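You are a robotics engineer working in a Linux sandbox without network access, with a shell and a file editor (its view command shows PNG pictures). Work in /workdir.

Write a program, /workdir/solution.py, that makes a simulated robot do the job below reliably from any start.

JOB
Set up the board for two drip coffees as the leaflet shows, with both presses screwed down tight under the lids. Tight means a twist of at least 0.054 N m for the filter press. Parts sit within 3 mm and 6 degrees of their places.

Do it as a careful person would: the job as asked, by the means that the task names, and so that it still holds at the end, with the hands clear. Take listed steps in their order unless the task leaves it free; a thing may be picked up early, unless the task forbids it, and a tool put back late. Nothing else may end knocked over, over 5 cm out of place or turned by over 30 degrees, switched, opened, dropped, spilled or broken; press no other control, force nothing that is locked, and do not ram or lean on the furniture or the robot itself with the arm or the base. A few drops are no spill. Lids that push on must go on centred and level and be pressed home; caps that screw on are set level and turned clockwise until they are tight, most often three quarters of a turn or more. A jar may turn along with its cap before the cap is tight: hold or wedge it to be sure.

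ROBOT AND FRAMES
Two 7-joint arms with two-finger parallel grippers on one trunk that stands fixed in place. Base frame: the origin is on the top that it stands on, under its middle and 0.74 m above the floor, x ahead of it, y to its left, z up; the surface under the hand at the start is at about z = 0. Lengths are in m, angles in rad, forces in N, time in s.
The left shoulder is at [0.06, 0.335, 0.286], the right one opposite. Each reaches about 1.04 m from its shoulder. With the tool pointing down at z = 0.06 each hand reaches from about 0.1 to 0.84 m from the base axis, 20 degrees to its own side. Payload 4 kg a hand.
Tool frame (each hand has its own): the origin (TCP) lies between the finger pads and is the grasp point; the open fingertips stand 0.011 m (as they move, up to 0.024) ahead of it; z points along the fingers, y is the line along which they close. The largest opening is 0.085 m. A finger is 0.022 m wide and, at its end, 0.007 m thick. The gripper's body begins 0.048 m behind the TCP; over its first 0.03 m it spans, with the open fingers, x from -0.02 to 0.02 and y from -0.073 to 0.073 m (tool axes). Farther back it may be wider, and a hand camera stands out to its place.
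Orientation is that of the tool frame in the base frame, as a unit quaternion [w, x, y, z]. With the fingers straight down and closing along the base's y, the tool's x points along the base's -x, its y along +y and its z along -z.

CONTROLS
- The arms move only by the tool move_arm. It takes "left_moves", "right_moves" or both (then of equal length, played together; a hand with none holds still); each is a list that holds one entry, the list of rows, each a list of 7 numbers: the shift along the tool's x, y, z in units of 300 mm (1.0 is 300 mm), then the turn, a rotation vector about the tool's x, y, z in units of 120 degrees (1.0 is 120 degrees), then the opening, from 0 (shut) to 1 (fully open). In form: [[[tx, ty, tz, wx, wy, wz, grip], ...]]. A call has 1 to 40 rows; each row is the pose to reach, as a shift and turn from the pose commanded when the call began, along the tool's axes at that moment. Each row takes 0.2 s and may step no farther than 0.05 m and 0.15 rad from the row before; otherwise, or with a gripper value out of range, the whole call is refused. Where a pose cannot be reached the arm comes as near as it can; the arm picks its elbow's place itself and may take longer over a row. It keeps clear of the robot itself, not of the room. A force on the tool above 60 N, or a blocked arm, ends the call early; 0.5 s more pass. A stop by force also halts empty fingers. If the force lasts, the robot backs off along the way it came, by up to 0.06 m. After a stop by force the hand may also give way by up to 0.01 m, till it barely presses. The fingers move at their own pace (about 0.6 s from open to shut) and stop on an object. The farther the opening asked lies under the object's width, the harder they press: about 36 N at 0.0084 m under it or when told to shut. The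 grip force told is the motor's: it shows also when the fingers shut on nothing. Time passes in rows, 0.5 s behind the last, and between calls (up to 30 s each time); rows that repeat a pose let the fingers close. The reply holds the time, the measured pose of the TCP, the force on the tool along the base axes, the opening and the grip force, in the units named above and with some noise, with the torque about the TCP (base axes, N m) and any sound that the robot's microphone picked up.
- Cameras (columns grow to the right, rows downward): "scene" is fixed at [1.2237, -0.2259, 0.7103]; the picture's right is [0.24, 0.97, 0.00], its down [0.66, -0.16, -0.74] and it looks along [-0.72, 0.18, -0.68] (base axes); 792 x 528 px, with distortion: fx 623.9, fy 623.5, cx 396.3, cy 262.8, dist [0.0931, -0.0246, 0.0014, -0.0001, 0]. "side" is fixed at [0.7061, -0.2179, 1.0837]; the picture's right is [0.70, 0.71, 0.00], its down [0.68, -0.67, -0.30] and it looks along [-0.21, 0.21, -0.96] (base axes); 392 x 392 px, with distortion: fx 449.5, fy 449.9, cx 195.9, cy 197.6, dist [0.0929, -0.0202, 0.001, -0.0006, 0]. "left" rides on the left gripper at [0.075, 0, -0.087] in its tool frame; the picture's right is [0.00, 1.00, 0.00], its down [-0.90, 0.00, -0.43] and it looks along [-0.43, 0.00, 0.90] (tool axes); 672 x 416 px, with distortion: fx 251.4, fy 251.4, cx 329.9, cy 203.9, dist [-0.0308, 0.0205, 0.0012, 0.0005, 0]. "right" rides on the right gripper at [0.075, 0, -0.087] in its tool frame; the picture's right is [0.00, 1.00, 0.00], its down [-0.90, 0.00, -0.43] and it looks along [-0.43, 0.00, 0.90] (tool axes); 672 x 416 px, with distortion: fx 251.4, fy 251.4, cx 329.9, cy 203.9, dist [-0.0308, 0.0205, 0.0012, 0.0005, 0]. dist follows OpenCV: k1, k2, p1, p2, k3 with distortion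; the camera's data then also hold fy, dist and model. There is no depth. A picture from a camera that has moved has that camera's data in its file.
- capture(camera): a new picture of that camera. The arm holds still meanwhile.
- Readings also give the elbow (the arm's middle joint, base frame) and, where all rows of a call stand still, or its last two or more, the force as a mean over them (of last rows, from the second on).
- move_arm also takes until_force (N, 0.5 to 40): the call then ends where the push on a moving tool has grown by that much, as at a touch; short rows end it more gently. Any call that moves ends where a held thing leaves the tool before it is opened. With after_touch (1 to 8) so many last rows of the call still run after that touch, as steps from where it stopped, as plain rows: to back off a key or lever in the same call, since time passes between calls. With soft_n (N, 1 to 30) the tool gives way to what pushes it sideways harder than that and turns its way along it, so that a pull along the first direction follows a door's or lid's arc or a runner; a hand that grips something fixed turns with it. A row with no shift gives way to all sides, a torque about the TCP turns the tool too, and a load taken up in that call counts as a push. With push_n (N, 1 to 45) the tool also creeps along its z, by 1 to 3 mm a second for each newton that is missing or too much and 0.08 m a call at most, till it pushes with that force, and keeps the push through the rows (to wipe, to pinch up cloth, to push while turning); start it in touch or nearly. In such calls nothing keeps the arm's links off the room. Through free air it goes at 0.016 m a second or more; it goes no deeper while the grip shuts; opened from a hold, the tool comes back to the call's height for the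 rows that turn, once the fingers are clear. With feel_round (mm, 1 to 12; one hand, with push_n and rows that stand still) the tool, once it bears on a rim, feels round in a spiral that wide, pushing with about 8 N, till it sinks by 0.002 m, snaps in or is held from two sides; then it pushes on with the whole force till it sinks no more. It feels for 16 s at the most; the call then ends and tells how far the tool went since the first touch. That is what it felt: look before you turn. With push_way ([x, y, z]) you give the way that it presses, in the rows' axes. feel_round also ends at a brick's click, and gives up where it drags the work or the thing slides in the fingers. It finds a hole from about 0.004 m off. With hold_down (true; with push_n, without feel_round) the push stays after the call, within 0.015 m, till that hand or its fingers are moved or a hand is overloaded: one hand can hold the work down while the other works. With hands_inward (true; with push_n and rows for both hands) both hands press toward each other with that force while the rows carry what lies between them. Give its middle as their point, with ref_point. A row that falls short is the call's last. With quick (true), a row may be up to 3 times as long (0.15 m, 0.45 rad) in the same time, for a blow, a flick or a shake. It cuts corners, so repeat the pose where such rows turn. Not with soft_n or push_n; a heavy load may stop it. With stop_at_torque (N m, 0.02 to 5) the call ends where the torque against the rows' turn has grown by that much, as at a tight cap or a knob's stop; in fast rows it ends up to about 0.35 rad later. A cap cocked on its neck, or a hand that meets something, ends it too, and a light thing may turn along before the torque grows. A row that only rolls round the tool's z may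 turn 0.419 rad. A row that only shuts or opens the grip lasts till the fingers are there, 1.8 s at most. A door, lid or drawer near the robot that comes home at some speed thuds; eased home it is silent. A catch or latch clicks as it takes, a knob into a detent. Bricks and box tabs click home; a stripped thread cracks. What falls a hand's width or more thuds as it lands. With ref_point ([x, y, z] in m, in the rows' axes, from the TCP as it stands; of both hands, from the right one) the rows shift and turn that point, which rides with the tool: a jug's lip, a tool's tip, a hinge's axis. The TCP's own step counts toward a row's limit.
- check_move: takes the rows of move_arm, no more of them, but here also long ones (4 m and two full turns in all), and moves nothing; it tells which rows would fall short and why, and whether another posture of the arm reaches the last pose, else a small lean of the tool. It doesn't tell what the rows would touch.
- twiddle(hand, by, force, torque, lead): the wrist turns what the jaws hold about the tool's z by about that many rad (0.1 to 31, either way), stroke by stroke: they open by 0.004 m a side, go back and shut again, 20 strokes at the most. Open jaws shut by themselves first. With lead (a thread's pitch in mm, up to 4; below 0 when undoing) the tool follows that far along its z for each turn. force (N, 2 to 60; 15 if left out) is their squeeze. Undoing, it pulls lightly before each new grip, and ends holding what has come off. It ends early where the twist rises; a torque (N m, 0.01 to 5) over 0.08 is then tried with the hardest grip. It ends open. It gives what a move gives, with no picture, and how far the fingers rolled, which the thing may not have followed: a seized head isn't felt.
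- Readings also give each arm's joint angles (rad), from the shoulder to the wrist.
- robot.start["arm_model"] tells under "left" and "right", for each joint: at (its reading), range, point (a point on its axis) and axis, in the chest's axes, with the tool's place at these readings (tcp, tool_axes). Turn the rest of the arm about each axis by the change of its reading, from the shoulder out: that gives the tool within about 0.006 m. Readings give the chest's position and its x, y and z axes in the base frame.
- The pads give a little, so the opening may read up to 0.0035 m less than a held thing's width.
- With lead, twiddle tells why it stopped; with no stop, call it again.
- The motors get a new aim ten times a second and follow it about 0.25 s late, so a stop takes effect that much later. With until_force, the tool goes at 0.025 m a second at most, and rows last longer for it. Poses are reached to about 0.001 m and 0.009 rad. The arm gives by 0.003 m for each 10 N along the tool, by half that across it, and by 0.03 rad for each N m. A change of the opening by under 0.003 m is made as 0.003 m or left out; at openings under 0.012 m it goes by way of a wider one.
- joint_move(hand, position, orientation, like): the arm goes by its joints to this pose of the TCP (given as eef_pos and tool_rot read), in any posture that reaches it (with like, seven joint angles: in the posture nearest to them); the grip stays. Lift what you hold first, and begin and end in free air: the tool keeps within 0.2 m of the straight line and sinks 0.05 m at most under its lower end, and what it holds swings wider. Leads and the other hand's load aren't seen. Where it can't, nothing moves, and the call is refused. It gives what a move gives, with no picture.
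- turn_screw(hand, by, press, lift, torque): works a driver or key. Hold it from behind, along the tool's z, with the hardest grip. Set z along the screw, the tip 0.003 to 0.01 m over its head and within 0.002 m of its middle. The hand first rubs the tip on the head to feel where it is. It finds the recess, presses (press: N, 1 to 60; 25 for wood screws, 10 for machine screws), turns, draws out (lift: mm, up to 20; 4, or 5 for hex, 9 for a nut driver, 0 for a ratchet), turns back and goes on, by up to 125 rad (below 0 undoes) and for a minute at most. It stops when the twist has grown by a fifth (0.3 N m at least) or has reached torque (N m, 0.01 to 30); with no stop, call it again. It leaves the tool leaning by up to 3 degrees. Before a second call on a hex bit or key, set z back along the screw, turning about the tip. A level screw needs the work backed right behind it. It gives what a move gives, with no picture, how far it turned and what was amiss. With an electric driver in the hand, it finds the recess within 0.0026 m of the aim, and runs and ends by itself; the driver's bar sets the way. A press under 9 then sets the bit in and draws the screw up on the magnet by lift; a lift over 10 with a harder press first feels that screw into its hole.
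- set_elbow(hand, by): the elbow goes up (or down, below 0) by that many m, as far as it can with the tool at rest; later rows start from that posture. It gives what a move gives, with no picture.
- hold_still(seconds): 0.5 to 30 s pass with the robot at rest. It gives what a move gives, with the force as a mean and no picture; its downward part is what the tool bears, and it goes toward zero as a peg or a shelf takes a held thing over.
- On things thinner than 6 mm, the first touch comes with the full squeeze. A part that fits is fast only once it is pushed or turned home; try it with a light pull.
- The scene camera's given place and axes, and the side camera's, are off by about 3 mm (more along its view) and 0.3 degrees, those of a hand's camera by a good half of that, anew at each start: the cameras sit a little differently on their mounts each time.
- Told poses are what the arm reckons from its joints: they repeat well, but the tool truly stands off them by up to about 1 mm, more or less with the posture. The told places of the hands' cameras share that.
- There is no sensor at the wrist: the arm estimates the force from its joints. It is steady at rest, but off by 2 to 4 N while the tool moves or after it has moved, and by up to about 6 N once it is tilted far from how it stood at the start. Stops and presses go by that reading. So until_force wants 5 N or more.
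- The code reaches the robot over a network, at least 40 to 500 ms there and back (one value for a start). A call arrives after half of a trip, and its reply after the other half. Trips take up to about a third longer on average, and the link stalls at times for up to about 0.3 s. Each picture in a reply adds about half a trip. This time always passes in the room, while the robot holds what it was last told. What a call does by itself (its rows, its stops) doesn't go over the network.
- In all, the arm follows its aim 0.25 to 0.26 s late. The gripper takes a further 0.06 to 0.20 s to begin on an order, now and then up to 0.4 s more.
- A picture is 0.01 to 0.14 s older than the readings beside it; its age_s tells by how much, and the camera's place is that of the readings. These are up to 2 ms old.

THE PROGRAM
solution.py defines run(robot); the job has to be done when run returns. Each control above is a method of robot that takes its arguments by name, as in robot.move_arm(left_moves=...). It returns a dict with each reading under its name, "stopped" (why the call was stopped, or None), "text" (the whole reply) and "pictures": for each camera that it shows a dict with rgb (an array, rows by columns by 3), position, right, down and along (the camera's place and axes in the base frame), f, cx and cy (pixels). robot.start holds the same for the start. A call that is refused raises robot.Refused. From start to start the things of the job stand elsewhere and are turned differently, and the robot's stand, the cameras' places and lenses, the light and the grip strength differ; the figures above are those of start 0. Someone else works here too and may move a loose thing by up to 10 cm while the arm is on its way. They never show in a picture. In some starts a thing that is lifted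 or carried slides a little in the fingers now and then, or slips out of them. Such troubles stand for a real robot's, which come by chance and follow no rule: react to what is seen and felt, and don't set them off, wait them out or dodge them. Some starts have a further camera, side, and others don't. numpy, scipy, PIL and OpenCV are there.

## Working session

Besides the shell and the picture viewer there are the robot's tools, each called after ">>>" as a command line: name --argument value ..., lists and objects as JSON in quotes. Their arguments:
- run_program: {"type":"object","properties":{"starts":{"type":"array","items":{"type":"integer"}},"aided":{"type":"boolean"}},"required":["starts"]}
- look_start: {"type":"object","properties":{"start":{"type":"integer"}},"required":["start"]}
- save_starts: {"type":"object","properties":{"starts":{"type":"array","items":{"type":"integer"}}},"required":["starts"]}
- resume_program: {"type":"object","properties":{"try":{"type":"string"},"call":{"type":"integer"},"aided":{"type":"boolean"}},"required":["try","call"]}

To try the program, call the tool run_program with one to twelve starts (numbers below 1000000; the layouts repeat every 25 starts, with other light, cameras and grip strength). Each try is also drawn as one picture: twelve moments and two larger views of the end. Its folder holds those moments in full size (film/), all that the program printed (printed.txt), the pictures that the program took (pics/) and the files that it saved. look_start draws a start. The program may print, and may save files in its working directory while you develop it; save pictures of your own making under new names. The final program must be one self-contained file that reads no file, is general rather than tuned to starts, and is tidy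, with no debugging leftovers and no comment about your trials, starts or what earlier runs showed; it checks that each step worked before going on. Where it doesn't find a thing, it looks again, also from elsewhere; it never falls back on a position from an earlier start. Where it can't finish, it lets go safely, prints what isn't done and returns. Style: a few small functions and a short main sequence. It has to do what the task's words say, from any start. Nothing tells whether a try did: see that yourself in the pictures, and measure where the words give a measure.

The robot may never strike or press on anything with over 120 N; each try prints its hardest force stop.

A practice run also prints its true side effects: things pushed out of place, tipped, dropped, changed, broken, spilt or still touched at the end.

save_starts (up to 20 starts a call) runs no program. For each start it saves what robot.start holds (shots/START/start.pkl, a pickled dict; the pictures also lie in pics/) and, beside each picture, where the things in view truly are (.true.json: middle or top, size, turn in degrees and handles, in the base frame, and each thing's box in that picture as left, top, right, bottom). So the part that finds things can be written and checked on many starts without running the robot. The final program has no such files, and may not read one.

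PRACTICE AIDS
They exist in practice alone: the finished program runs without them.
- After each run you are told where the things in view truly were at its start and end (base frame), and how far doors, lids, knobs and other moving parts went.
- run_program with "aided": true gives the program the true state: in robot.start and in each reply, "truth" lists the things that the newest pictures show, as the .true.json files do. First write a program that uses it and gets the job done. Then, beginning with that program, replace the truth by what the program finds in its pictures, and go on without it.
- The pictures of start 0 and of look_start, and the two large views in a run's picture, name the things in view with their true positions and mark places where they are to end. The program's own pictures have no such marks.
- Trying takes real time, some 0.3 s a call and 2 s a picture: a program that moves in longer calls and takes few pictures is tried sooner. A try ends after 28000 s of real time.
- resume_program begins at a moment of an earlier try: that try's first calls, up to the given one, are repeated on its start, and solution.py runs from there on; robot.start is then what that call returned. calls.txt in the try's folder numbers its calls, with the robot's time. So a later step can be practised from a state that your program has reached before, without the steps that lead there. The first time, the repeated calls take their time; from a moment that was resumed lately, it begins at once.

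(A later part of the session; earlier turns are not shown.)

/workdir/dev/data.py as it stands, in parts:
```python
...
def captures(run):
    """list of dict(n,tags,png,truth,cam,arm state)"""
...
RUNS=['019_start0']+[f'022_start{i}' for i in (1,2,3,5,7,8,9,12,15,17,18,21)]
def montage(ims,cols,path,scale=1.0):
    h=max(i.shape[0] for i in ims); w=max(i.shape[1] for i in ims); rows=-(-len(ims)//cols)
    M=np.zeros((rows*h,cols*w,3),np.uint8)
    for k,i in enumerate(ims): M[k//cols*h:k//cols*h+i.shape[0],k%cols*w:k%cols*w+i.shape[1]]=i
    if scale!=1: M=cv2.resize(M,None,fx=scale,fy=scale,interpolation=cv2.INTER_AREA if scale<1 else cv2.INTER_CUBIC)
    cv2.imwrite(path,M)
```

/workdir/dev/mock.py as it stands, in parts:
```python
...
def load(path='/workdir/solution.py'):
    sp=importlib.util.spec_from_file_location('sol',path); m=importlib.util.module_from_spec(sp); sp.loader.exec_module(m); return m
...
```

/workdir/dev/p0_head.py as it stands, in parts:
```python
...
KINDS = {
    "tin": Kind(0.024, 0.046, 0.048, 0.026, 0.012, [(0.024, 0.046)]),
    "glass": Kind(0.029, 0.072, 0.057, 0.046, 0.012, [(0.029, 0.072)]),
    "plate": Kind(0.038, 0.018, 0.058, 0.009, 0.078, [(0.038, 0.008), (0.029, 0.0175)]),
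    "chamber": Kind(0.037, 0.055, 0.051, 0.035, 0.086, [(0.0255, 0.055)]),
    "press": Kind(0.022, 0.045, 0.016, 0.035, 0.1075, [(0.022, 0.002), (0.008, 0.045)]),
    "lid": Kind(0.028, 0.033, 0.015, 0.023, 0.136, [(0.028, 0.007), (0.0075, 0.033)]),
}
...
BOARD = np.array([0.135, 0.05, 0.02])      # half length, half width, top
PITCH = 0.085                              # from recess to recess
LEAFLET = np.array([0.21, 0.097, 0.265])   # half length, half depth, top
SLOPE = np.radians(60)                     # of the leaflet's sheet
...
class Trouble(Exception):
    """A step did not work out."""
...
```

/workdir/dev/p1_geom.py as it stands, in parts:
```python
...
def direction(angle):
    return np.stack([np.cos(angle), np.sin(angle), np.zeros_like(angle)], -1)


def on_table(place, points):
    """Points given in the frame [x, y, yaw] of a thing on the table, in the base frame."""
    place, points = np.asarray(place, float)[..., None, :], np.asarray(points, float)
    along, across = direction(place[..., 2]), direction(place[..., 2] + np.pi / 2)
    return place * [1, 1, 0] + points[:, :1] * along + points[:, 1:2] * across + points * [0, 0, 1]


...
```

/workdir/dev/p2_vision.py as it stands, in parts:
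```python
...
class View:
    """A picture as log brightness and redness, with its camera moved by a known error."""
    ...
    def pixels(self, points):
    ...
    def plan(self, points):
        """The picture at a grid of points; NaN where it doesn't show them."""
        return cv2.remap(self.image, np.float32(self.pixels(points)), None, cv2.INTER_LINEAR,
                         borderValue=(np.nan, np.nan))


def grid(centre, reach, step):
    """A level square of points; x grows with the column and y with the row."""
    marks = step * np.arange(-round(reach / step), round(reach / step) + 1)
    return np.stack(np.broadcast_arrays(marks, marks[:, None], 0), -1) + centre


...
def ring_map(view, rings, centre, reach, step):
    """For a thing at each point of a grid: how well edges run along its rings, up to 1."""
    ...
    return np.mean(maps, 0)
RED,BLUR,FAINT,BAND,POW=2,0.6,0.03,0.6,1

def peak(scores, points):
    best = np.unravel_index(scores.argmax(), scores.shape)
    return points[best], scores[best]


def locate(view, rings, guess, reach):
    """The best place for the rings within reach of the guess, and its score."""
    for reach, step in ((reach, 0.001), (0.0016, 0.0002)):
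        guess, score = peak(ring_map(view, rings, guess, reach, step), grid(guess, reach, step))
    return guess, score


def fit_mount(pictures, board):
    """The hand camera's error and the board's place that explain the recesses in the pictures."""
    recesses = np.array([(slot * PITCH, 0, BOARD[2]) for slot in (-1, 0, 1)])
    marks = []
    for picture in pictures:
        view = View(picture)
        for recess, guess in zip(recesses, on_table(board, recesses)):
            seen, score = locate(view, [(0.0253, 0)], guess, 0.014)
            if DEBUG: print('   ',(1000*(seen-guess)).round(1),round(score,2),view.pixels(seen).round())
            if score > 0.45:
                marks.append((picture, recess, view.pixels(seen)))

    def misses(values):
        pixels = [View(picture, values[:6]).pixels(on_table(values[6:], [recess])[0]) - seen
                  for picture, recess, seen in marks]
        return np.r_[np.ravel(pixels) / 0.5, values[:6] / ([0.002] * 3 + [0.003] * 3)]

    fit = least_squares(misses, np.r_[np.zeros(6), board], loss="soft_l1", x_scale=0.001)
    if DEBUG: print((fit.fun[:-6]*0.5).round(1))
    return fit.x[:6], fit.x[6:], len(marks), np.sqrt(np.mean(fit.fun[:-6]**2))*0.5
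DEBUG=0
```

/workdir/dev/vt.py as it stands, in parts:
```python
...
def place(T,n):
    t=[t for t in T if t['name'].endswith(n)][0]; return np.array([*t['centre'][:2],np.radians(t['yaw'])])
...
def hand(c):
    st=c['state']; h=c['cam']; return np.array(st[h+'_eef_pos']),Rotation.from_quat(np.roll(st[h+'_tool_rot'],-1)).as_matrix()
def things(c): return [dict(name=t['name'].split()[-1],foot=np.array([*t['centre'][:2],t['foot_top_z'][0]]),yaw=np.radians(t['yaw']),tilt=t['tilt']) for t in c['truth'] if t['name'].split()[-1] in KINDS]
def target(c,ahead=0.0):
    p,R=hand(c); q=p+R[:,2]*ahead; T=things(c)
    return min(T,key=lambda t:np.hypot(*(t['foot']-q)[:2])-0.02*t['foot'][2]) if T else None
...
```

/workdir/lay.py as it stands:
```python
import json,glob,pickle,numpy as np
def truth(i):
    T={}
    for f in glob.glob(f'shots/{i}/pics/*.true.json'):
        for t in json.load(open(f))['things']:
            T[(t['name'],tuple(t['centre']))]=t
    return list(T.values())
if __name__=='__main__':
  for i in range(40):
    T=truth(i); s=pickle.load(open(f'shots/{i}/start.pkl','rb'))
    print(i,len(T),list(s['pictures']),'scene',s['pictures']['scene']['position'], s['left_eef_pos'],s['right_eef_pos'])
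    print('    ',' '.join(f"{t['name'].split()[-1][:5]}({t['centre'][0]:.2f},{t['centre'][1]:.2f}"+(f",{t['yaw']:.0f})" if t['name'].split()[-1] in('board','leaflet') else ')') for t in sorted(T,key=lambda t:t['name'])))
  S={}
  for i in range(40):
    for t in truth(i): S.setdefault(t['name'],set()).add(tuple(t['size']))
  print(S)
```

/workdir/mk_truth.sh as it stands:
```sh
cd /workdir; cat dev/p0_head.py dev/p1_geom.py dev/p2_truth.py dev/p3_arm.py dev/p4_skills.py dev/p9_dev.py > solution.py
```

View /workdir/v/a.png

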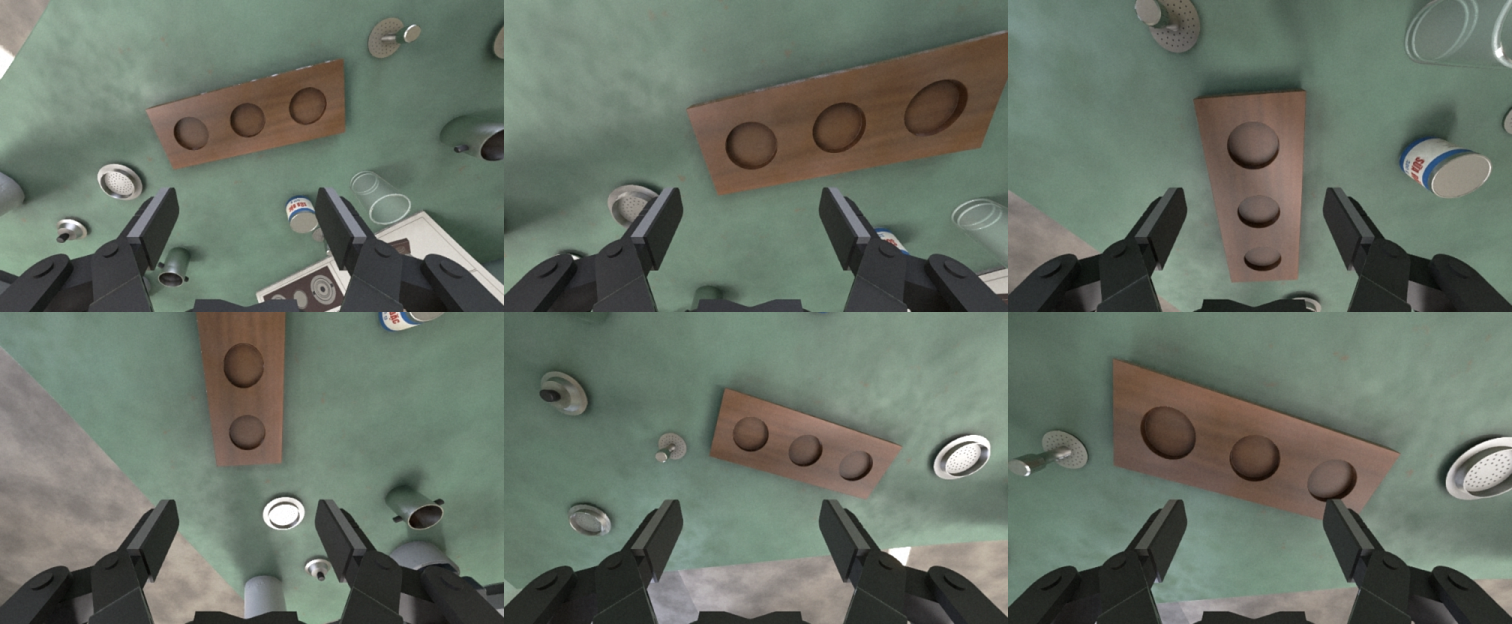

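```bash
cd /workdir && cat > dev/t_cal2.py <<'EOF'
exec(open('/workdir/dev/vt.py').read())
recesses = np.array([(slot * PITCH, 0, BOARD[2]) for slot in (-1, 0, 1)])
def V(p,v):
    p=dict(p); p['f']=p['f']*(1+v[9]); p['fy']=p['fy']*(1+v[9]); return View(p,v[:6])
def cal(P,B,fs,R=0.0253,it=3):
    v=np.r_[np.zeros(6),B,0]
    for k in range(it):
        marks=[]; sc=[]
        for p in P:
            view=V(p,v)
            for rec,g in zip(recesses,on_table(v[6:9],recesses)):
                seen,s=locate(view,[(R,0)],g,0.014 if k==0 else 0.003)
                if s>0.5: marks.append((p,rec,view.pixels(seen))); sc.append(s)
        f=lambda v:np.r_[np.ravel([V(p,v).pixels(on_table(v[6:9],[r])[0])-s for p,r,s in marks])/0.4,v[:6]/[.002,.002,.004,.003,.003,.003],v[9]/fs]
        r=least_squares(f,v,loss='soft_l1',x_scale=0.001); v=r.x
    return v,len(marks),np.sqrt(np.mean(r.fun[:-7]**2))*0.4,np.mean(sc)
for r in RUNS[1:]:
    C=[c for c in captures(r) if c['tags'][1]=='calibrate']; B=place(C[0]['truth'],'board'); P=[load(c['png']) for c in C]
    for fs in(1e-5,0.02):
        v,n,rms,sc=cal(P,B,fs)
        print(r,(v[:3]*1000).round(1),np.degrees(v[3:6]).round(2),((v[6:9]-B)[:2]*1000).round(1),np.degrees(v[8]-B[2]).round(2),'f%.1f'%(v[9]*100),n,round(rms,2),round(sc,2))
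EOF
python3 dev/t_cal2.py
```

```text
022_start1 [-1.1 -0.6 -0.2] [-0.16  0.02  0.05] [0.  0.7] 0.12 f0.0 17 0.27 0.81
022_start1 [-1.1 -0.7 -1.9] [-0.17  0.01  0.02] [0.  0.7] 0.15 f0.7 17 0.29 0.81
022_start2 [ 0.6 -0.2  2.7] [-0.1   0.09  0.22] [-0.7 -1. ] -0.13 f0.0 17 0.35 0.78
022_start2 [0.5 0.  0.9] [-0.05  0.11  0.23] [-0.7 -1. ] -0.14 f0.8 17 0.33 0.79
022_start3 [ 0.1  0.9 -2.5] [0.02 0.27 0.15] [-0.9  0.6] 0.03 f0.0 17 0.31 0.83
022_start3 [ 0.1  0.9 -2.5] [0.02 0.28 0.15] [-0.9  0.6] 0.03 f0.0 17 0.31 0.83
022_start5 [1.6 1.5 0.4] [-0.03 -0.04 -0.13] [-0.4  0.2] 0.03 f0.0 16 0.28 0.83
022_start5 [ 1.7  1.5 -1.2] [-0.03 -0.07 -0.12] [-0.4  0.2] 0.02 f0.7 16 0.27 0.83
022_start7 [ 2.1 -0.6 -3.1] [ 0.1   0.03 -0.14] [ 0.2 -0.7] 0.31 f-0.0 16 0.26 0.8
022_start7 [ 2.1 -0.6 -2.6] [ 0.08  0.04 -0.13] [ 0.2 -0.7] 0.29 f-0.2 16 0.24 0.8
022_start8 [ 0.5 -2.7  5.5] [-0.15  0.02  0.04] [1.1 0.2] 0.56 f0.0 17 0.21 0.84
022_start8 [ 0.5 -2.7  5.8] [-0.15  0.02  0.06] [1.1 0.2] 0.56 f-0.1 17 0.2 0.84
022_start9 [-0.8  0.8  2.9] [0.07 0.08 0.09] [0.3 0.3] -0.46 f-0.0 16 0.17 0.82
022_start9 [-0.8  0.8  3.2] [0.08 0.09 0.09] [0.3 0.3] -0.46 f-0.1 16 0.17 0.82
022_start12 [ 0.1 -0.7 -1.9] [ 0.12  0.19 -0.1 ] [-0.7  0.7] -0.26 f-0.0 17 0.44 0.81
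022_start12 [ 0.3 -0.7 -1.4] [ 0.11  0.17 -0.13] [-0.7  0.7] -0.21 f-0.2 17 0.44 0.81
022_start15 [-1.  -0.6  2.3] [ 0.12 -0.03 -0.08] [-0.4  0.7] 0.11 f-0.0 17 0.18 0.83
022_start15 [-1.  -0.5  2.4] [ 0.14 -0.04 -0.08] [-0.4  0.7] 0.09 f-0.1 17 0.19 0.83
022_start17 [1.1 2.3 0.4] [0.06 0.04 0.06] [0.1 0.2] -0.21 f-0.0 17 0.29 0.87
022_start17 [1.1 2.1 1.9] [0.02 0.05 0.06] [0.  0.2] -0.24 f-0.8 17 0.22 0.87
022_start18 [ 0.4 -0.2  2.3] [-0.11  0.04  0.04] [ 0.4 -0.6] 0.05 f0.0 16 0.17 0.83
022_start18 [ 0.4 -0.2  1.2] [-0.11  0.03  0.02] [ 0.4 -0.6] 0.07 f0.4 16 0.18 0.83
022_start21 [0.8 0.3 3.5] [-0.26  0.26 -0.07] [0.6 1.4] -0.06 f0.0 17 0.3 0.86
022_start21 [0.9 0.3 3.3] [-0.27  0.23 -0.08] [0.6 1.4] -0.06 f0.1 17 0.29 0.86
```

```bash
cd /workdir && python3 - <<'EOF'
s=open('dev/p2_vision.py').read()
a=s.index('def fit_mount')
s=s[:a]+'''def fit_mount(pictures, board):
    """The hand camera's error and the board's place that explain the recesses in the pictures."""
    recesses = np.array([(slot * PITCH, 0, BOARD[2]) for slot in (-1, 0, 1)])

    def misses(values, marks):
        pixels = [View(picture, values[:6]).pixels(on_table(values[6:], recess[None])) - pixel
                  for picture, recess, pixel in marks]
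        return np.r_[np.ravel(pixels) / 0.4, values[:6] / [0.002, 0.002, 0.004, 0.003, 0.003, 0.003]]

    values = np.r_[np.zeros(6), board]
    for reach in (0.02, 0.004, 0.003):
        marks = []
        for view in (View(picture, values[:6]) for picture in pictures):
            for recess, guess in zip(recesses, on_table(values[6:], recesses)):
                seen, score = locate(view, RECESS, guess, reach)
                if score > 0.5:
                    marks.append((view.picture, recess, view.pixels(seen)))
        if len(marks) < 9:
            raise Trouble("the board's recesses are not in sight")
        values = least_squares(misses, values, args=(marks,), loss="soft_l1", x_scale=0.001).x
    return values[:6], values[6:]
'''
open('dev/p2_vision.py','w').write(s)
s=open('dev/p0_head.py').read()
s=s.replace("LEAFLET = np","RECESS = [(0.0253, 0)]                     # its edge, as a ring\nLEAFLET = np",1)
open('dev/p0_head.py','w').write(s)
EOF
cat > dev/t_cal.py <<'EOF'
exec(open('/workdir/dev/vt.py').read())
M={}
for r in RUNS:
    C=[c for c in captures(r) if c['tags'][1]=='calibrate']
    if not C: continue
    B=place(C[0]['truth'],'board')
    m,b=fit_mount([load(c['png']) for c in C],B+[0.004,-0.004,0.015]); M[r]=(C[0]['cam'],m,b,b-B)
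    print(r,C[0]['cam'],(m[:3]*1000).round(1),np.degrees(m[3:]).round(2),((b-B)[:2]*1000).round(1),np.degrees(b[2]-B[2]).round(2))
pickle.dump(M,open('/workdir/v/mounts.pkl','wb'))
EOF
python3 dev/t_cal.py
cat >> dev/vt.py <<'EOF'
def cases(line,runs=None):
    M=pickle.load(open('/workdir/v/mounts.pkl','rb'))
    for r in runs or RUNS[1:]:
        for c in captures(r):
            if c['lines'][1] in line.split() and c['cam']==M[r][0] and hand(c)[1][2,2]<-0.999:
                yield r,c,View(load(c['png']),M[r][1]),M[r]
EOF
python3 - <<'EOF'
exec(open('/workdir/dev/vt.py').read())
D={k:[] for k in KINDS}
for r,c,V,M in cases('pick:514'):
    t=target(c,0.1)
    if t and np.hypot(*(t['foot']-hand(c)[0])[:2])<0.02 and len(D[t['name']])<10: D[t['name']].append((V,t['foot']))
for r,c,V,M in cases('pick:514 calibrate:480'):
    for t in things(c):
        u,v=V.pixels(t['foot'])
        if t['name']=='lid' and 100<u<570 and 30<v<220 and len(D['lid'])<14: D['lid'].append((V,t['foot']))
for k,z,rs in [('tin',46,(21,26)),('glass',72,(26,31)),('glass',4,(21,26)),('plate',8,(35,40)),('plate',17.5,(25,31)),('chamber',55,(22,28)),('press',2,(19,24)),('press',45,(6,10)),('lid',7,(25,30)),('lid',7,(18,24)),('lid',33,(5,10))]:
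    R=np.arange(*rs,0.5)
    print(k,z,len(D[k]),' '.join(f"{r}:{np.mean([ring_map(V,[(r/1000,z/1000)],f,0.003,0.0003).max() for V,f in D[k]]):.2f}" for r in R))
EOF
```

```text
019_start0 right [-0.8  2.  -3.3] [ 0.02  0.04 -0.09] [-0.4  0. ] -0.13
022_start1 right [-1.1 -0.7 -0.3] [-0.17  0.01  0.04] [0.  0.7] 0.14
022_start2 left [ 0.7 -0.1  2.7] [-0.09  0.08  0.24] [-0.7 -1. ] -0.13
022_start3 left [ 0.2  0.8 -2.4] [0.01 0.25 0.13] [-0.9  0.6] 0.05
022_start5 right [1.6 1.4 0.4] [-0.04 -0.06 -0.14] [-0.4  0.2] 0.04
022_start7 left [ 2.1 -0.6 -3.2] [ 0.1   0.02 -0.14] [ 0.2 -0.7] 0.3
022_start8 left [ 0.4 -2.8  5.5] [-0.17  0.02  0.05] [1.1 0.2] 0.55
022_start9 right [-0.8  0.7  3. ] [0.06 0.09 0.09] [0.3 0.4] -0.46
022_start12 left [ 0.9 -0.9 -1.6] [ 0.05 -0.   -0.07] [-0.8  0.6] -0.18
022_start15 right [-1.  -0.5  2.3] [ 0.14 -0.04 -0.09] [-0.4  0.7] 0.09
022_start17 left [1.2 2.3 0.3] [0.06 0.03 0.07] [0.1 0.2] -0.21
022_start18 right [ 0.3 -0.2  2.3] [-0.13  0.06  0.05] [ 0.4 -0.6] 0.05
022_start21 right [0.9 0.3 3.5] [-0.28  0.24 -0.07] [0.6 1.4] -0.08
tin 46 10 21.0:0.45 21.5:0.55 22.0:0.68 22.5:0.78 23.0:0.82 23.5:0.90 24.0:0.93 24.5:0.89 25.0:0.82 25.5:0.74
glass 72 10 26.0:0.92 26.5:0.90 27.0:0.88 27.5:0.89 28.0:0.85 28.5:0.90 29.0:0.88 29.5:0.75 30.0:0.61 30.5:0.53
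glass 4 10 21.0:0.65 21.5:0.67 22.0:0.68 22.5:0.65 23.0:0.61 23.5:0.62 24.0:0.65 24.5:0.66 25.0:0.63 25.5:0.55
plate 8 10 35.0:0.63 35.5:0.62 36.0:0.62 36.5:0.63 37.0:0.71 37.5:0.87 38.0:0.92 38.5:0.92 39.0:0.86 39.5:0.79
plate 17.5 10 25.0:0.71 25.5:0.70 26.0:0.69 26.5:0.70 27.0:0.74 27.5:0.81 28.0:0.81 28.5:0.74 29.0:0.68 29.5:0.64 30.0:0.63 30.5:0.63
chamber 55 10 22.0:0.61 22.5:0.83 23.0:0.95 23.5:0.97 24.0:0.96 24.5:0.94 25.0:0.91 25.5:0.89 26.0:0.80 26.5:0.61 27.0:0.49 27.5:0.44
press 2 10 19.0:0.32 19.5:0.38 20.0:0.46 20.5:0.54 21.0:0.66 21.5:0.76 22.0:0.80 22.5:0.80 23.0:0.77 23.5:0.70
press 45 10 6.0:0.64 6.5:0.73 7.0:0.73 7.5:0.70 8.0:0.64 8.5:0.56 9.0:0.49 9.5:0.44
lid 7 14 25.0:0.54 25.5:0.56 26.0:0.58 26.5:0.60 27.0:0.64 27.5:0.74 28.0:0.79 28.5:0.79 29.0:0.74 29.5:0.71
lid 7 14 18.0:0.35 18.5:0.36 19.0:0.37 19.5:0.39 20.0:0.41 20.5:0.44 21.0:0.47 21.5:0.51 22.0:0.55 22.5:0.58 23.0:0.55 23.5:0.50
lid 33 14 5.0:0.58 5.5:0.66 6.0:0.70 6.5:0.73 7.0:0.74 7.5:0.70 8.0:0.62 8.5:0.55 9.0:0.49 9.5:0.47
```

```bash
cd /workdir && python3 - <<'EOF'
s=open('dev/p0_head.py').read()
s=s.replace('[(0.029, 0.072)]','[(0.0274, 0.072)]').replace('[(0.038, 0.008), (0.029, 0.0175)]','[(0.0382, 0.008), (0.0278, 0.0175)]').replace('[(0.0255, 0.055)]','[(0.0243, 0.055)]').replace('[(0.022, 0.002), (0.008, 0.045)]','[(0.0222, 0.002), (0.007, 0.045)]').replace('[(0.028, 0.007), (0.0075, 0.033)]','[(0.0282, 0.007), (0.007, 0.033)]')
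open('dev/p0_head.py','w').write(s)
EOF
cat > dev/t_fit.py <<'EOF'
exec(open('/workdir/dev/vt.py').read())
line=sys.argv[1]; D=[]
for r,c,V,M in cases(line):
    p,R=hand(c); T=things(c)
    if 'seat' in line:
        T=[t for t in T if np.hypot(*(t['foot']-p-R[:,0]*0.06)[:2])<0.01]
        t=max(T,key=lambda t:t['foot'][2]) if T else None
    else:
        T=[t for t in T if np.hypot(*(t['foot']-p)[:2])<0.012]
        t=max(T,key=lambda t:t['foot'][2]) if T else None
    if t and t['tilt']<2:
        f=t['foot'].copy()
        if f[2]>0.005 and abs(f[2]-KINDS[t['name']].seat)<0.0015 and 'lower' not in line and '533' not in line: f[2]=KINDS[t['name']].seat
        if f[2]>0.005: f[:2]+=M[3][:2]
        D.append((t['name'],V,f,R,r,c['n']))
for par in sys.argv[2:]:
    RED,BLUR,FAINT,BAND,POW=eval(par); print(par); E={}
    for n,V,f,R,r,k in D:
        g,s=locate(V,KINDS[n].rings,f+[0.001,-0.001,0],0.006); E.setdefault(n,[]).append([*((g-f)@R)[:2]*1000,s])
    for n,e in sorted(E.items()):
        e=np.array(e); print('  %-8s n%3d mean'%(n,len(e)),e[:,:2].mean(0).round(2),'sd',e[:,:2].std(0).round(2),'max',abs(e[:,:2]).max(0).round(1),'score min %.2f med %.2f'%(e[:,2].min(),np.median(e[:,2])))
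EOF
python3 dev/t_fit.py pick:514 2,0.6,0.03,0.6,1 2,0.6,0.03,1.5,1 2,0.6,0.08,1.5,1 2,0.6,0.06,1.0,1 1,0.6,0.06,1.0,1
```

```text
2,0.6,0.03,0.6,1
  chamber  n 22 mean [0.93 0.08] sd [0.76 0.75] max [2.1 1.8] score min 0.92 med 0.95
  glass    n 25 mean [ 1.56 -0.22] sd [0.69 1.02] max [2.9 2.5] score min 0.84 med 0.89
  plate    n 22 mean [ 0.38 -0.1 ] sd [0.76 0.75] max [2.  1.5] score min 0.73 med 0.86
  press    n 10 mean [-0.27 -0.29] sd [0.82 0.51] max [1.6 0.8] score min 0.66 med 0.77
  tin      n 14 mean [-0.6   0.09] sd [0.83 0.67] max [2.  1.5] score min 0.89 med 0.93
2,0.6,0.03,1.5,1
  chamber  n 22 mean [0.2  0.06] sd [0.65 0.73] max [1.5 1.7] score min 0.86 med 0.90
  glass    n 25 mean [ 1.14 -0.19] sd [0.65 0.75] max [2.6 2.2] score min 0.78 med 0.83
  plate    n 22 mean [ 0.39 -0.18] sd [0.68 0.75] max [2.  1.3] score min 0.64 med 0.74
  press    n 10 mean [-0.08 -0.3 ] sd [0.79 0.46] max [1.4 1.1] score min 0.58 med 0.65
  tin      n 14 mean [-0.23  0.08] sd [0.85 0.62] max [1.8 1.3] score min 0.74 med 0.82
2,0.6,0.08,1.5,1
  chamber  n 22 mean [0.36 0.09] sd [0.67 0.77] max [1.7 1.8] score min 0.73 med 0.78
  glass    n 25 mean [ 1.21 -0.23] sd [0.65 0.75] max [2.7 2.1] score min 0.56 med 0.64
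  plate    n 22 mean [ 0.5  -0.17] sd [0.7  0.76] max [2.3 1.4] score min 0.38 med 0.57
  press    n 10 mean [-0.  -0.3] sd [0.82 0.45] max [1.4 1. ] score min 0.35 med 0.47
  tin      n 14 mean [-0.2   0.08] sd [0.85 0.64] max [1.8 1.3] score min 0.56 med 0.64
2,0.6,0.06,1.0,1
  chamber  n 22 mean [0.6  0.13] sd [0.77 0.85] max [1.9 2.1] score min 0.82 med 0.87
  glass    n 25 mean [ 1.47 -0.23] sd [0.66 0.94] max [2.9 2.3] score min 0.69 med 0.75
  plate    n 22 mean [ 0.36 -0.15] sd [0.69 0.76] max [2.  1.3] score min 0.52 med 0.71
  press    n 10 mean [-0.14 -0.31] sd [0.81 0.47] max [1.4 0.9] score min 0.47 med 0.62
  tin      n 14 mean [-0.42  0.1 ] sd [0.85 0.66] max [2.  1.5] score min 0.73 med 0.79
1,0.6,0.06,1.0,1
  chamber  n 22 mean [0.63 0.14] sd [0.82 0.87] max [2.1 2.3] score min 0.75 med 0.82
  glass    n 25 mean [ 1.5  -0.12] sd [0.68 0.86] max [2.9 2.3] score min 0.68 med 0.74
  plate    n 22 mean [ 0.38 -0.14] sd [0.69 0.76] max [2.  1.3] score min 0.40 med 0.68
  press    n 10 mean [-0.12 -0.35] sd [0.86 0.54] max [1.4 1.1] score min 0.31 med 0.58
  tin      n 14 mean [-0.43  0.09] sd [0.87 0.65] max [2.  1.5] score min 0.67 med 0.75
```

```bash
cd /workdir && for l in pick:522 seat:614 install:699; do echo == $l; python3 dev/t_fit.py $l 2,0.6,0.03,0.6,1 2,0.6,0.06,1.2,1; done
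```

```text
== pick:522
2,0.6,0.03,0.6,1
  chamber  n 22 mean [0.14 0.06] sd [0.81 1.12] max [1.5 2.1] score min 0.89 med 0.92
  glass    n 24 mean [1.18 0.12] sd [1.02 0.71] max [2.6 2. ] score min 0.71 med 0.79
  plate    n 22 mean [-0.4 -0. ] sd [0.64 0.66] max [1.4 1.2] score min 0.71 med 0.76
  press    n 10 mean [-0.68 -0.09] sd [0.86 0.46] max [2.  0.8] score min 0.69 med 0.80
  tin      n 13 mean [-0.79  0.24] sd [0.9  0.73] max [2.2 1.6] score min 0.80 med 0.87
2,0.6,0.06,1.2,1
  chamber  n 22 mean [0.04 0.05] sd [0.73 0.92] max [1.3 1.7] score min 0.76 med 0.81
  glass    n 24 mean [ 0.68 -0.01] sd [1.23 0.65] max [2.6 1.8] score min 0.51 med 0.59
  plate    n 22 mean [-0.16  0.01] sd [0.66 0.66] max [1.4 1.2] score min 0.51 med 0.56
  press    n 10 mean [-0.59 -0.09] sd [0.89 0.47] max [2.  0.9] score min 0.47 med 0.62
  tin      n 13 mean [-0.76  0.24] sd [0.93 0.69] max [2.3 1.5] score min 0.59 med 0.68
== seat:614
2,0.6,0.03,0.6,1
  chamber  n 10 mean [-0.45  0.06] sd [0.56 0.52] max [1.3 1. ] score min 0.84 med 0.89
  glass    n 21 mean [0.05 0.57] sd [1.32 1.53] max [2.2 2.6] score min 0.93 med 0.95
  plate    n 18 mean [0.33 0.1 ] sd [0.44 0.61] max [1.2 1.3] score min 0.73 med 0.81
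2,0.6,0.06,1.2,1
  chamber  n 10 mean [-0.44  0.11] sd [0.47 0.62] max [1.2 1. ] score min 0.70 med 0.76
  glass    n 21 mean [0.38 0.65] sd [0.81 1.22] max [2.2 2.4] score min 0.83 med 0.85
  plate    n 18 mean [0.25 0.09] sd [0.4  0.53] max [1.2 1.2] score min 0.54 med 0.61
== install:699
2,0.6,0.03,0.6,1
  chamber  n 18 mean [-0.5  -0.05] sd [1.1  0.52] max [2.3 1.2] score min 0.88 med 0.91
  glass    n 24 mean [ 1.39 -0.21] sd [0.71 1.04] max [2.6 2.1] score min 0.89 med 0.91
  plate    n 21 mean [ 0.27 -0.02] sd [0.41 0.5 ] max [0.9 0.9] score min 0.73 med 0.87
  press    n 10 mean [-0.92  0.23] sd [0.66 1.14] max [1.6 2. ] score min 0.49 med 0.59
  tin      n 12 mean [-0.55  0.17] sd [0.42 0.27] max [1.2 0.6] score min 0.93 med 0.95
2,0.6,0.06,1.2,1
  chamber  n 18 mean [-0.13  0.02] sd [0.72 0.47] max [1.4 1. ] score min 0.76 med 0.80
  glass    n 24 mean [1.33 0.14] sd [0.59 0.78] max [2.5 1.7] score min 0.76 med 0.79
  plate    n 21 mean [0.2  0.08] sd [0.4  0.45] max [0.9 0.8] score min 0.54 med 0.67
  press    n 10 mean [-0.62  0.11] sd [0.58 0.81] max [1.4 1.5] score min 0.35 med 0.47
  tin      n 12 mean [-0.38  0.12] sd [0.41 0.27] max [1.1 0.4] score min 0.74 med 0.80
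```

```bash
cd /workdir && python3 - <<'EOF'
exec(open('/workdir/dev/vt.py').read())
ims={k:[] for k in KINDS}
for r,c,V,M in cases('seat:614'):
    p,R=hand(c); T=[t for t in things(c) if np.hypot(*(t['foot']-p)[:2])<0.01 and t['foot'][2]>0.05]
    if T:
        t=max(T,key=lambda t:t['foot'][2])
        if len(ims[t['name']])<4 and r[-2:] in('t1','t5','t9','17') and (r,t['name']) not in ims: ims[(r,t['name'])]=[]; ims[t['name']].append(cv2.imread(c['png'])[60:400,130:530])
for c in captures(RUNS[0]):
    if c['cam'] in('left','right') and c['tags'][1] in('seat','lower'):
        p,R=hand(c)
        if any(t['name']=='lid' and t['foot'][2]>0.1 and np.hypot(*(t['foot']-p)[:2])<0.01 for t in things(c)) and len(ims['lid'])<4: ims['lid'].append(cv2.imread(c['png'])[60:400,130:530])
print({k:len(ims[k]) for k in KINDS})
montage(sum([(ims[k]+[ims['tin'][0]*0]*4)[:4] for k in KINDS],[]),4,'/workdir/v/a.png',0.9)
EOF
```

```text
{'tin': 4, 'glass': 4, 'plate': 4, 'chamber': 4, 'press': 4, 'lid': 2}
```

View /workdir/v/a.png

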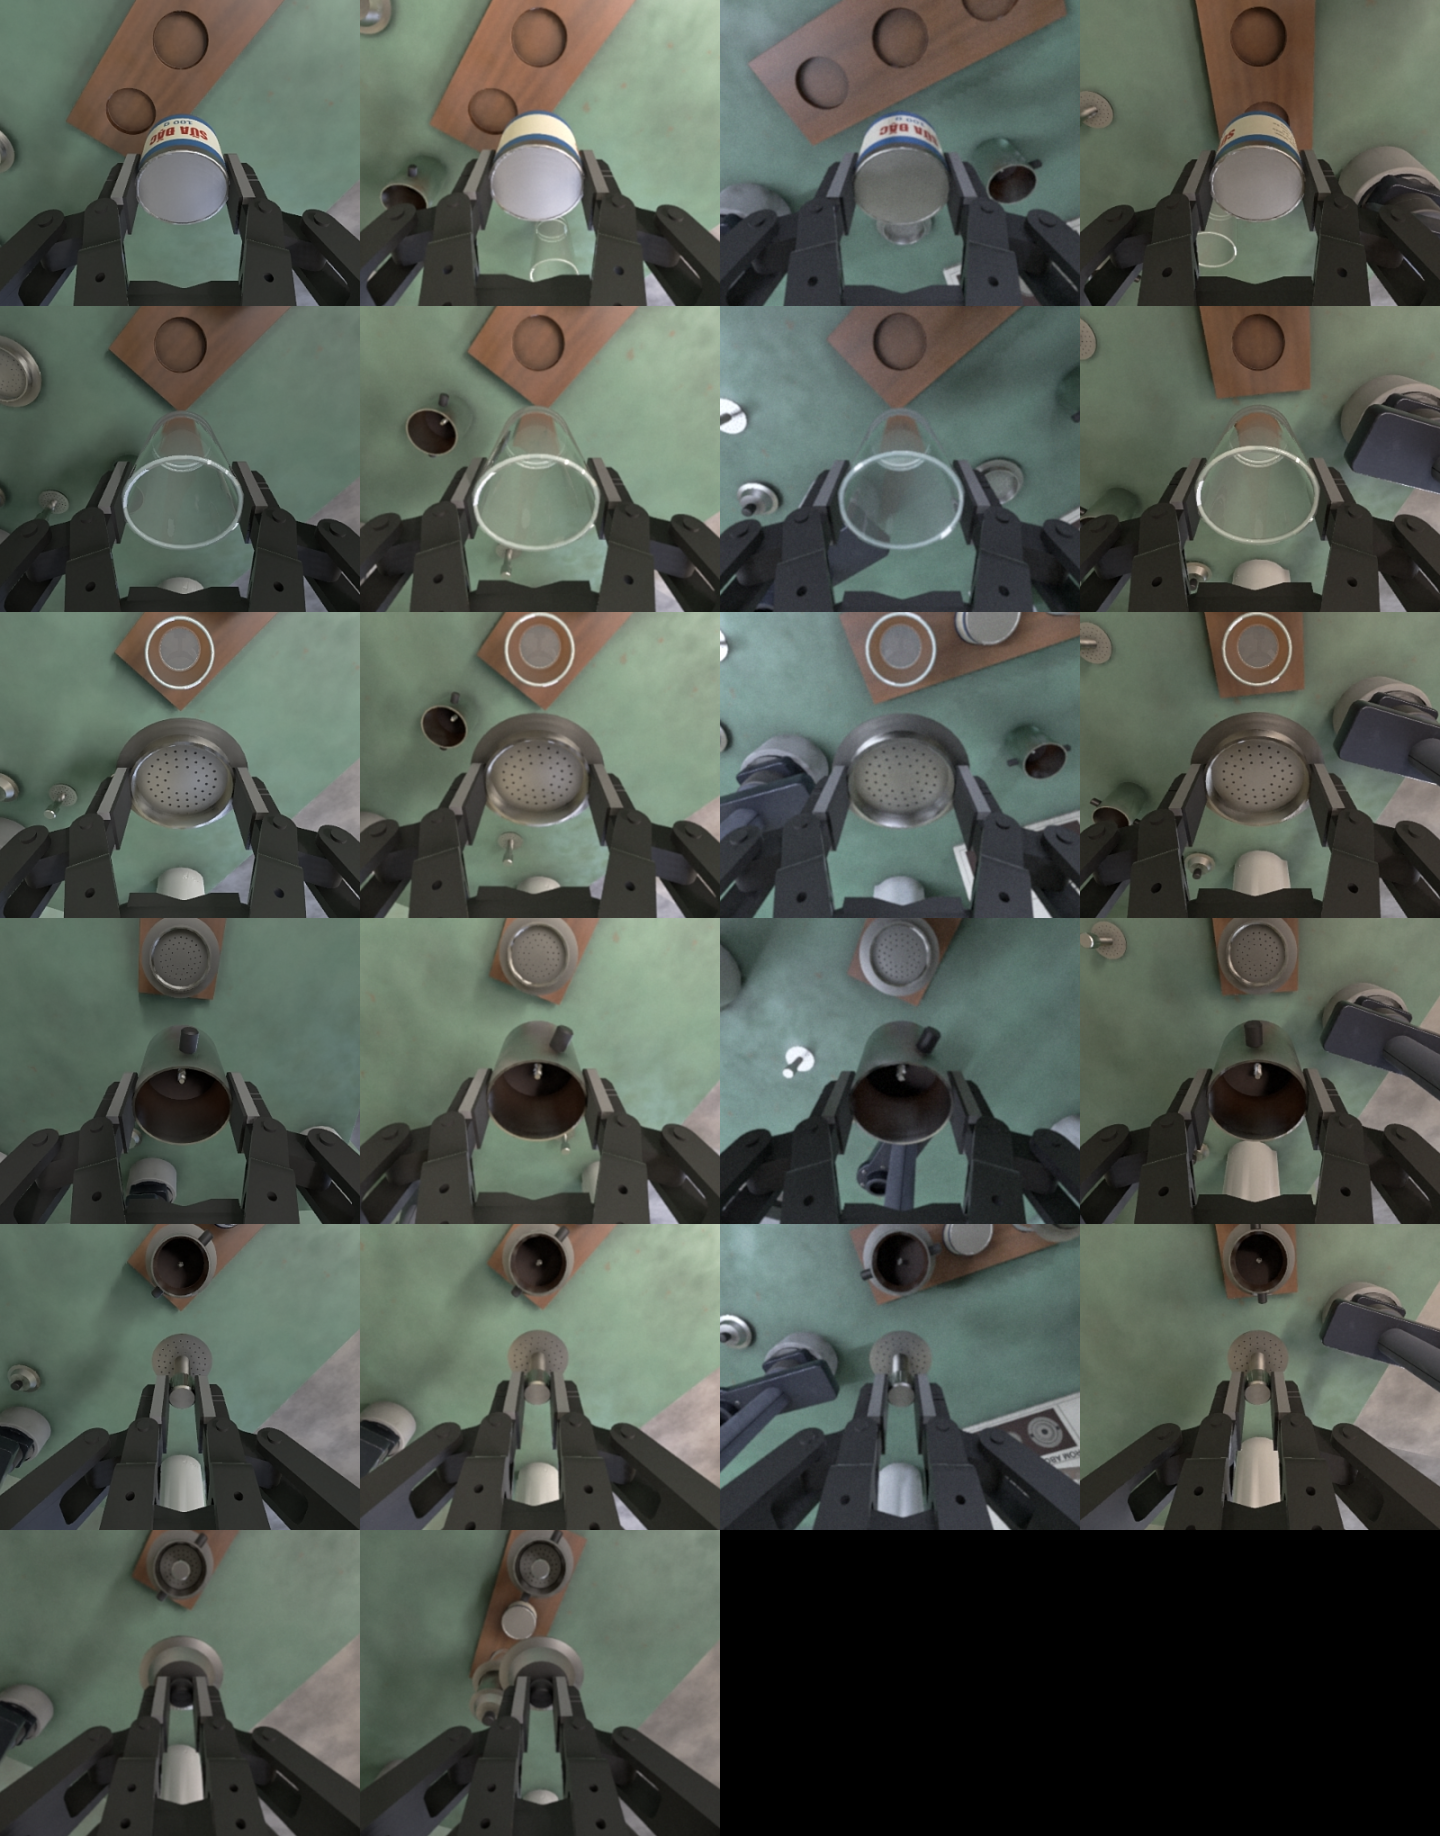

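```bash
cd /workdir && python3 - <<'EOF'
s=open('dev/p2_vision.py').read()
a=s.index('def locate'); b=s.index('def fit_mount')
s=s[:a]+'''def centred(view, ring, foot):
    """The place near foot about which the picture of a ring is most alike all the way round."""
    radii = ring[0] + np.linspace(-WIN, WIN, int(WIN/0.00015)+1)
    spokes = radii[:, None, None] * direction(np.linspace(0, 2 * np.pi, 90, endpoint=False)) + [0, 0, ring[1]]
    for reach in (0.0024, 0.0005):
        feet = grid(foot, reach, reach / 5).reshape(-1, 3)
        plans = view.plan(feet[:, None] + spokes.reshape(-1, 3)).reshape(len(feet), len(radii), -1, 2)
        slopes = np.nan_to_num(np.tanh((plans[:, 2:] - plans[:, :-2]) * [1, RED2] / SAT))
        foot = feet[(slopes.mean(2) ** 2).sum((1, 2)).argmax()]
    return foot
WIN,RED2,SAT=0.0025,2,0.2


def locate(view, rings, guess, reach):
    """The best place for the rings within reach of the guess, and its score."""
    foot, score = peak(ring_map(view, rings, guess, reach, 0.001), grid(guess, reach, 0.001))
    return centred(view, rings[0], foot), score


'''+s[b:]
s=s.replace("RED,BLUR,FAINT,BAND,POW=2,0.6,0.03,0.6,1","RED,BLUR,FAINT,BAND,POW=2,0.6,0.03,0.9,1")
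open('dev/p2_vision.py','w').write(s)
s=open('dev/t_fit.py').read().replace("RED,BLUR,FAINT,BAND,POW=eval(par)","exec(par)")
open('dev/t_fit.py','w').write(s)
EOF
python3 dev/t_cal.py; (for l in pick:514 pick:522; do echo == $l; python3 dev/t_fit.py $l SAT=0.2 SAT=0.05 'SAT=0.2;WIN=0.0015'; done > v/o1.txt & for l in seat:614 install:699; do echo == $l; python3 dev/t_fit.py $l SAT=0.2 SAT=0.05 'SAT=0.2;WIN=0.0015'; done > v/o2.txt; wait); cat v/o1.txt v/o2.txt
```

```text
019_start0 right [-0.9  2.2 -3. ] [ 0.02  0.04 -0.1 ] [-0.6  0.1] -0.01
022_start1 right [-1.2 -0.7 -0.3] [-0.21  0.05  0.07] [-0.2  0.7] 0.09
022_start2 left [-0.1 -0.5  2.4] [-0.21  0.26  0.3 ] [-0.5 -1.1] -0.14
022_start3 left [-0.2  0.6 -2.2] [-0.06  0.38  0.12] [-0.8  0.5] 0.11
022_start5 right [1.7 1.7 0.5] [ 0.   -0.06 -0.09] [-0.5  0.2] 0.0
022_start7 left [ 1.6 -0.6 -3.5] [ 0.08  0.13 -0.04] [ 0.4 -0.8] 0.25
022_start8 left [ 0.4 -2.8  5.7] [-0.17  0.02  0.08] [1.2 0.2] 0.52
022_start9 right [-0.6  0.7  2.6] [0.03 0.05 0.12] [0.5 0.3] -0.45
022_start12 left [ 0.2 -1.  -2. ] [ 0.    0.2  -0.01] [-0.6  0.5] -0.18
022_start15 right [-1.2 -0.5  2.2] [ 0.13  0.02 -0.09] [-0.3  0.8] 0.12
022_start17 left [1.1 2.2 0.4] [0.01 0.05 0.07] [0.1 0.2] -0.19
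022_start18 right [ 0.3 -0.4  2.1] [-0.17  0.07  0.04] [ 0.5 -0.6] 0.07
022_start21 right [0.9 0.5 3.3] [-0.23  0.25 -0.07] [0.6 1.6] -0.05
== pick:514
SAT=0.2
  chamber  n 22 mean [-0.14  0.03] sd [0.7  0.65] max [1.2 1.6] score min 0.91 med 0.93
  glass    n 25 mean [ 0.21 -0.11] sd [0.61 0.56] max [1.5 1.5] score min 0.82 med 0.86
  plate    n 22 mean [-0.23 -0.04] sd [0.64 0.67] max [1.3 1.2] score min 0.70 med 0.81
  press    n 10 mean [-0.44 -0.21] sd [0.84 0.42] max [1.9 0.8] score min 0.62 med 0.71
  tin      n 14 mean [-0.36  0.12] sd [0.91 0.62] max [1.8 1.4] score min 0.84 med 0.90
SAT=0.05
  chamber  n 22 mean [-0.14  0.05] sd [0.69 0.65] max [1.3 1.6] score min 0.91 med 0.93
  glass    n 25 mean [ 0.18 -0.11] sd [0.63 0.57] max [1.5 1.6] score min 0.82 med 0.86
  plate    n 22 mean [-0.26 -0.03] sd [0.63 0.65] max [1.3 1.2] score min 0.70 med 0.81
  press    n 10 mean [-0.52 -0.19] sd [0.87 0.44] max [2.1 0.7] score min 0.62 med 0.71
  tin      n 14 mean [-0.45  0.16] sd [0.89 0.6 ] max [1.9 1.3] score min 0.84 med 0.90
SAT=0.2;WIN=0.0015
  chamber  n 22 mean [-0.13  0.03] sd [0.71 0.64] max [1.4 1.7] score min 0.91 med 0.93
  glass    n 25 mean [ 0.24 -0.1 ] sd [0.63 0.58] max [1.5 1.7] score min 0.82 med 0.86
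  plate    n 22 mean [-0.21 -0.04] sd [0.62 0.67] max [1.3 1.2] score min 0.70 med 0.81
  press    n 10 mean [-0.42 -0.22] sd [0.81 0.41] max [1.8 0.9] score min 0.62 med 0.71
  tin      n 14 mean [-0.45  0.07] sd [0.86 0.63] max [1.9 1.4] score min 0.84 med 0.90
== pick:522
SAT=0.2
  chamber  n 22 mean [-0.49  0.07] sd [0.74 0.65] max [1.8 1.4] score min 0.90 med 0.92
  glass    n 24 mean [-0.05 -0.05] sd [0.72 0.61] max [1.6 1.7] score min 0.72 med 0.82
  plate    n 22 mean [-0.75  0.  ] sd [0.69 0.59] max [1.9 1. ] score min 0.72 med 0.78
  press    n 10 mean [-0.84 -0.11] sd [0.91 0.46] max [2.3 0.8] score min 0.66 med 0.76
  tin      n 13 mean [-0.83  0.21] sd [0.9  0.69] max [2.1 1.6] score min 0.81 med 0.88
SAT=0.05
  chamber  n 22 mean [-0.52  0.07] sd [0.71 0.66] max [1.8 1.4] score min 0.90 med 0.92
  glass    n 24 mean [-0.1  -0.05] sd [0.72 0.6 ] max [1.6 1.6] score min 0.72 med 0.82
  plate    n 22 mean [-0.81  0.  ] sd [0.7  0.58] max [2. 1.] score min 0.72 med 0.78
  press    n 10 mean [-0.84 -0.1 ] sd [0.89 0.47] max [2.3 0.8] score min 0.66 med 0.76
  tin      n 13 mean [-0.86  0.24] sd [0.89 0.69] max [2.2 1.6] score min 0.81 med 0.88
SAT=0.2;WIN=0.0015
  chamber  n 22 mean [-0.49  0.07] sd [0.73 0.65] max [1.8 1.4] score min 0.90 med 0.92
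  glass    n 24 mean [-0.01 -0.06] sd [0.73 0.6 ] max [1.5 1.6] score min 0.72 med 0.82
  plate    n 22 mean [-0.74 -0.01] sd [0.69 0.58] max [1.8 1. ] score min 0.72 med 0.78
  press    n 10 mean [-0.82 -0.14] sd [0.9  0.47] max [2.2 0.8] score min 0.66 med 0.76
  tin      n 13 mean [-0.89  0.16] sd [0.9  0.68] max [2.1 1.7] score min 0.81 med 0.88
== seat:614
SAT=0.2
  chamber  n 10 mean [-0.4   0.09] sd [0.27 0.35] max [1.  0.6] score min 0.80 med 0.87
  glass    n 21 mean [-0.    0.08] sd [0.43 0.48] max [0.9 0.9] score min 0.92 med 0.94
  plate    n 18 mean [0.09 0.13] sd [0.49 0.37] max [0.9 0.7] score min 0.72 med 0.76
SAT=0.05
  chamber  n 10 mean [-0.34  0.11] sd [0.31 0.33] max [1.  0.6] score min 0.80 med 0.87
  glass    n 21 mean [-0.01  0.08] sd [0.45 0.48] max [0.9 1. ] score min 0.92 med 0.94
  plate    n 18 mean [0.11 0.14] sd [0.49 0.36] max [1.  0.6] score min 0.72 med 0.76
SAT=0.2;WIN=0.0015
  chamber  n 10 mean [-0.4   0.06] sd [0.28 0.39] max [1.  0.6] score min 0.80 med 0.87
  glass    n 21 mean [-0.04  0.08] sd [0.45 0.53] max [0.9 1.1] score min 0.92 med 0.94
  plate    n 18 mean [0.05 0.11] sd [0.5  0.35] max [0.9 0.6] score min 0.72 med 0.76
== install:699
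SAT=0.2
  chamber  n 18 mean [-0.53  0.01] sd [0.34 0.34] max [1.2 0.8] score min 0.84 med 0.88
  glass    n 24 mean [-0.06 -0.  ] sd [0.39 0.53] max [0.8 1. ] score min 0.87 med 0.90
  plate    n 21 mean [-0.66  0.15] sd [0.9  0.61] max [2.5 1.6] score min 0.68 med 0.80
  press    n 10 mean [-1.22  0.19] sd [2.27 0.77] max [3.8 2. ] score min 0.40 med 0.58
  tin      n 12 mean [-0.48  0.19] sd [0.47 0.36] max [1.4 0.7] score min 0.86 med 0.91
SAT=0.05
  chamber  n 18 mean [-0.53  0.  ] sd [0.37 0.34] max [1.3 0.8] score min 0.84 med 0.88
  glass    n 24 mean [-0.08 -0.02] sd [0.39 0.54] max [0.9 1.1] score min 0.87 med 0.90
  plate    n 21 mean [-0.25  0.1 ] sd [1.21 0.53] max [2.9 1.1] score min 0.68 med 0.80
  press    n 10 mean [-0.1   0.21] sd [2.01 0.7 ] max [3.6 1.6] score min 0.40 med 0.58
  tin      n 12 mean [-0.53  0.23] sd [0.52 0.4 ] max [1.5 0.7] score min 0.86 med 0.91
SAT=0.2;WIN=0.0015
  chamber  n 18 mean [-0.56  0.  ] sd [0.34 0.36] max [1.3 0.8] score min 0.84 med 0.88
  glass    n 24 mean [-0.02 -0.01] sd [0.4  0.54] max [0.9 1.1] score min 0.87 med 0.90
  plate    n 21 mean [-0.56  0.13] sd [0.68 0.56] max [1.7 1.3] score min 0.68 med 0.80
  press    n 10 mean [-1.81  0.19] sd [2.46 1.02] max [4.3 2.9] score min 0.40 med 0.58
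  tin      n 12 mean [-0.63  0.15] sd [0.46 0.33] max [1.4 0.6] score min 0.86 med 0.91
```

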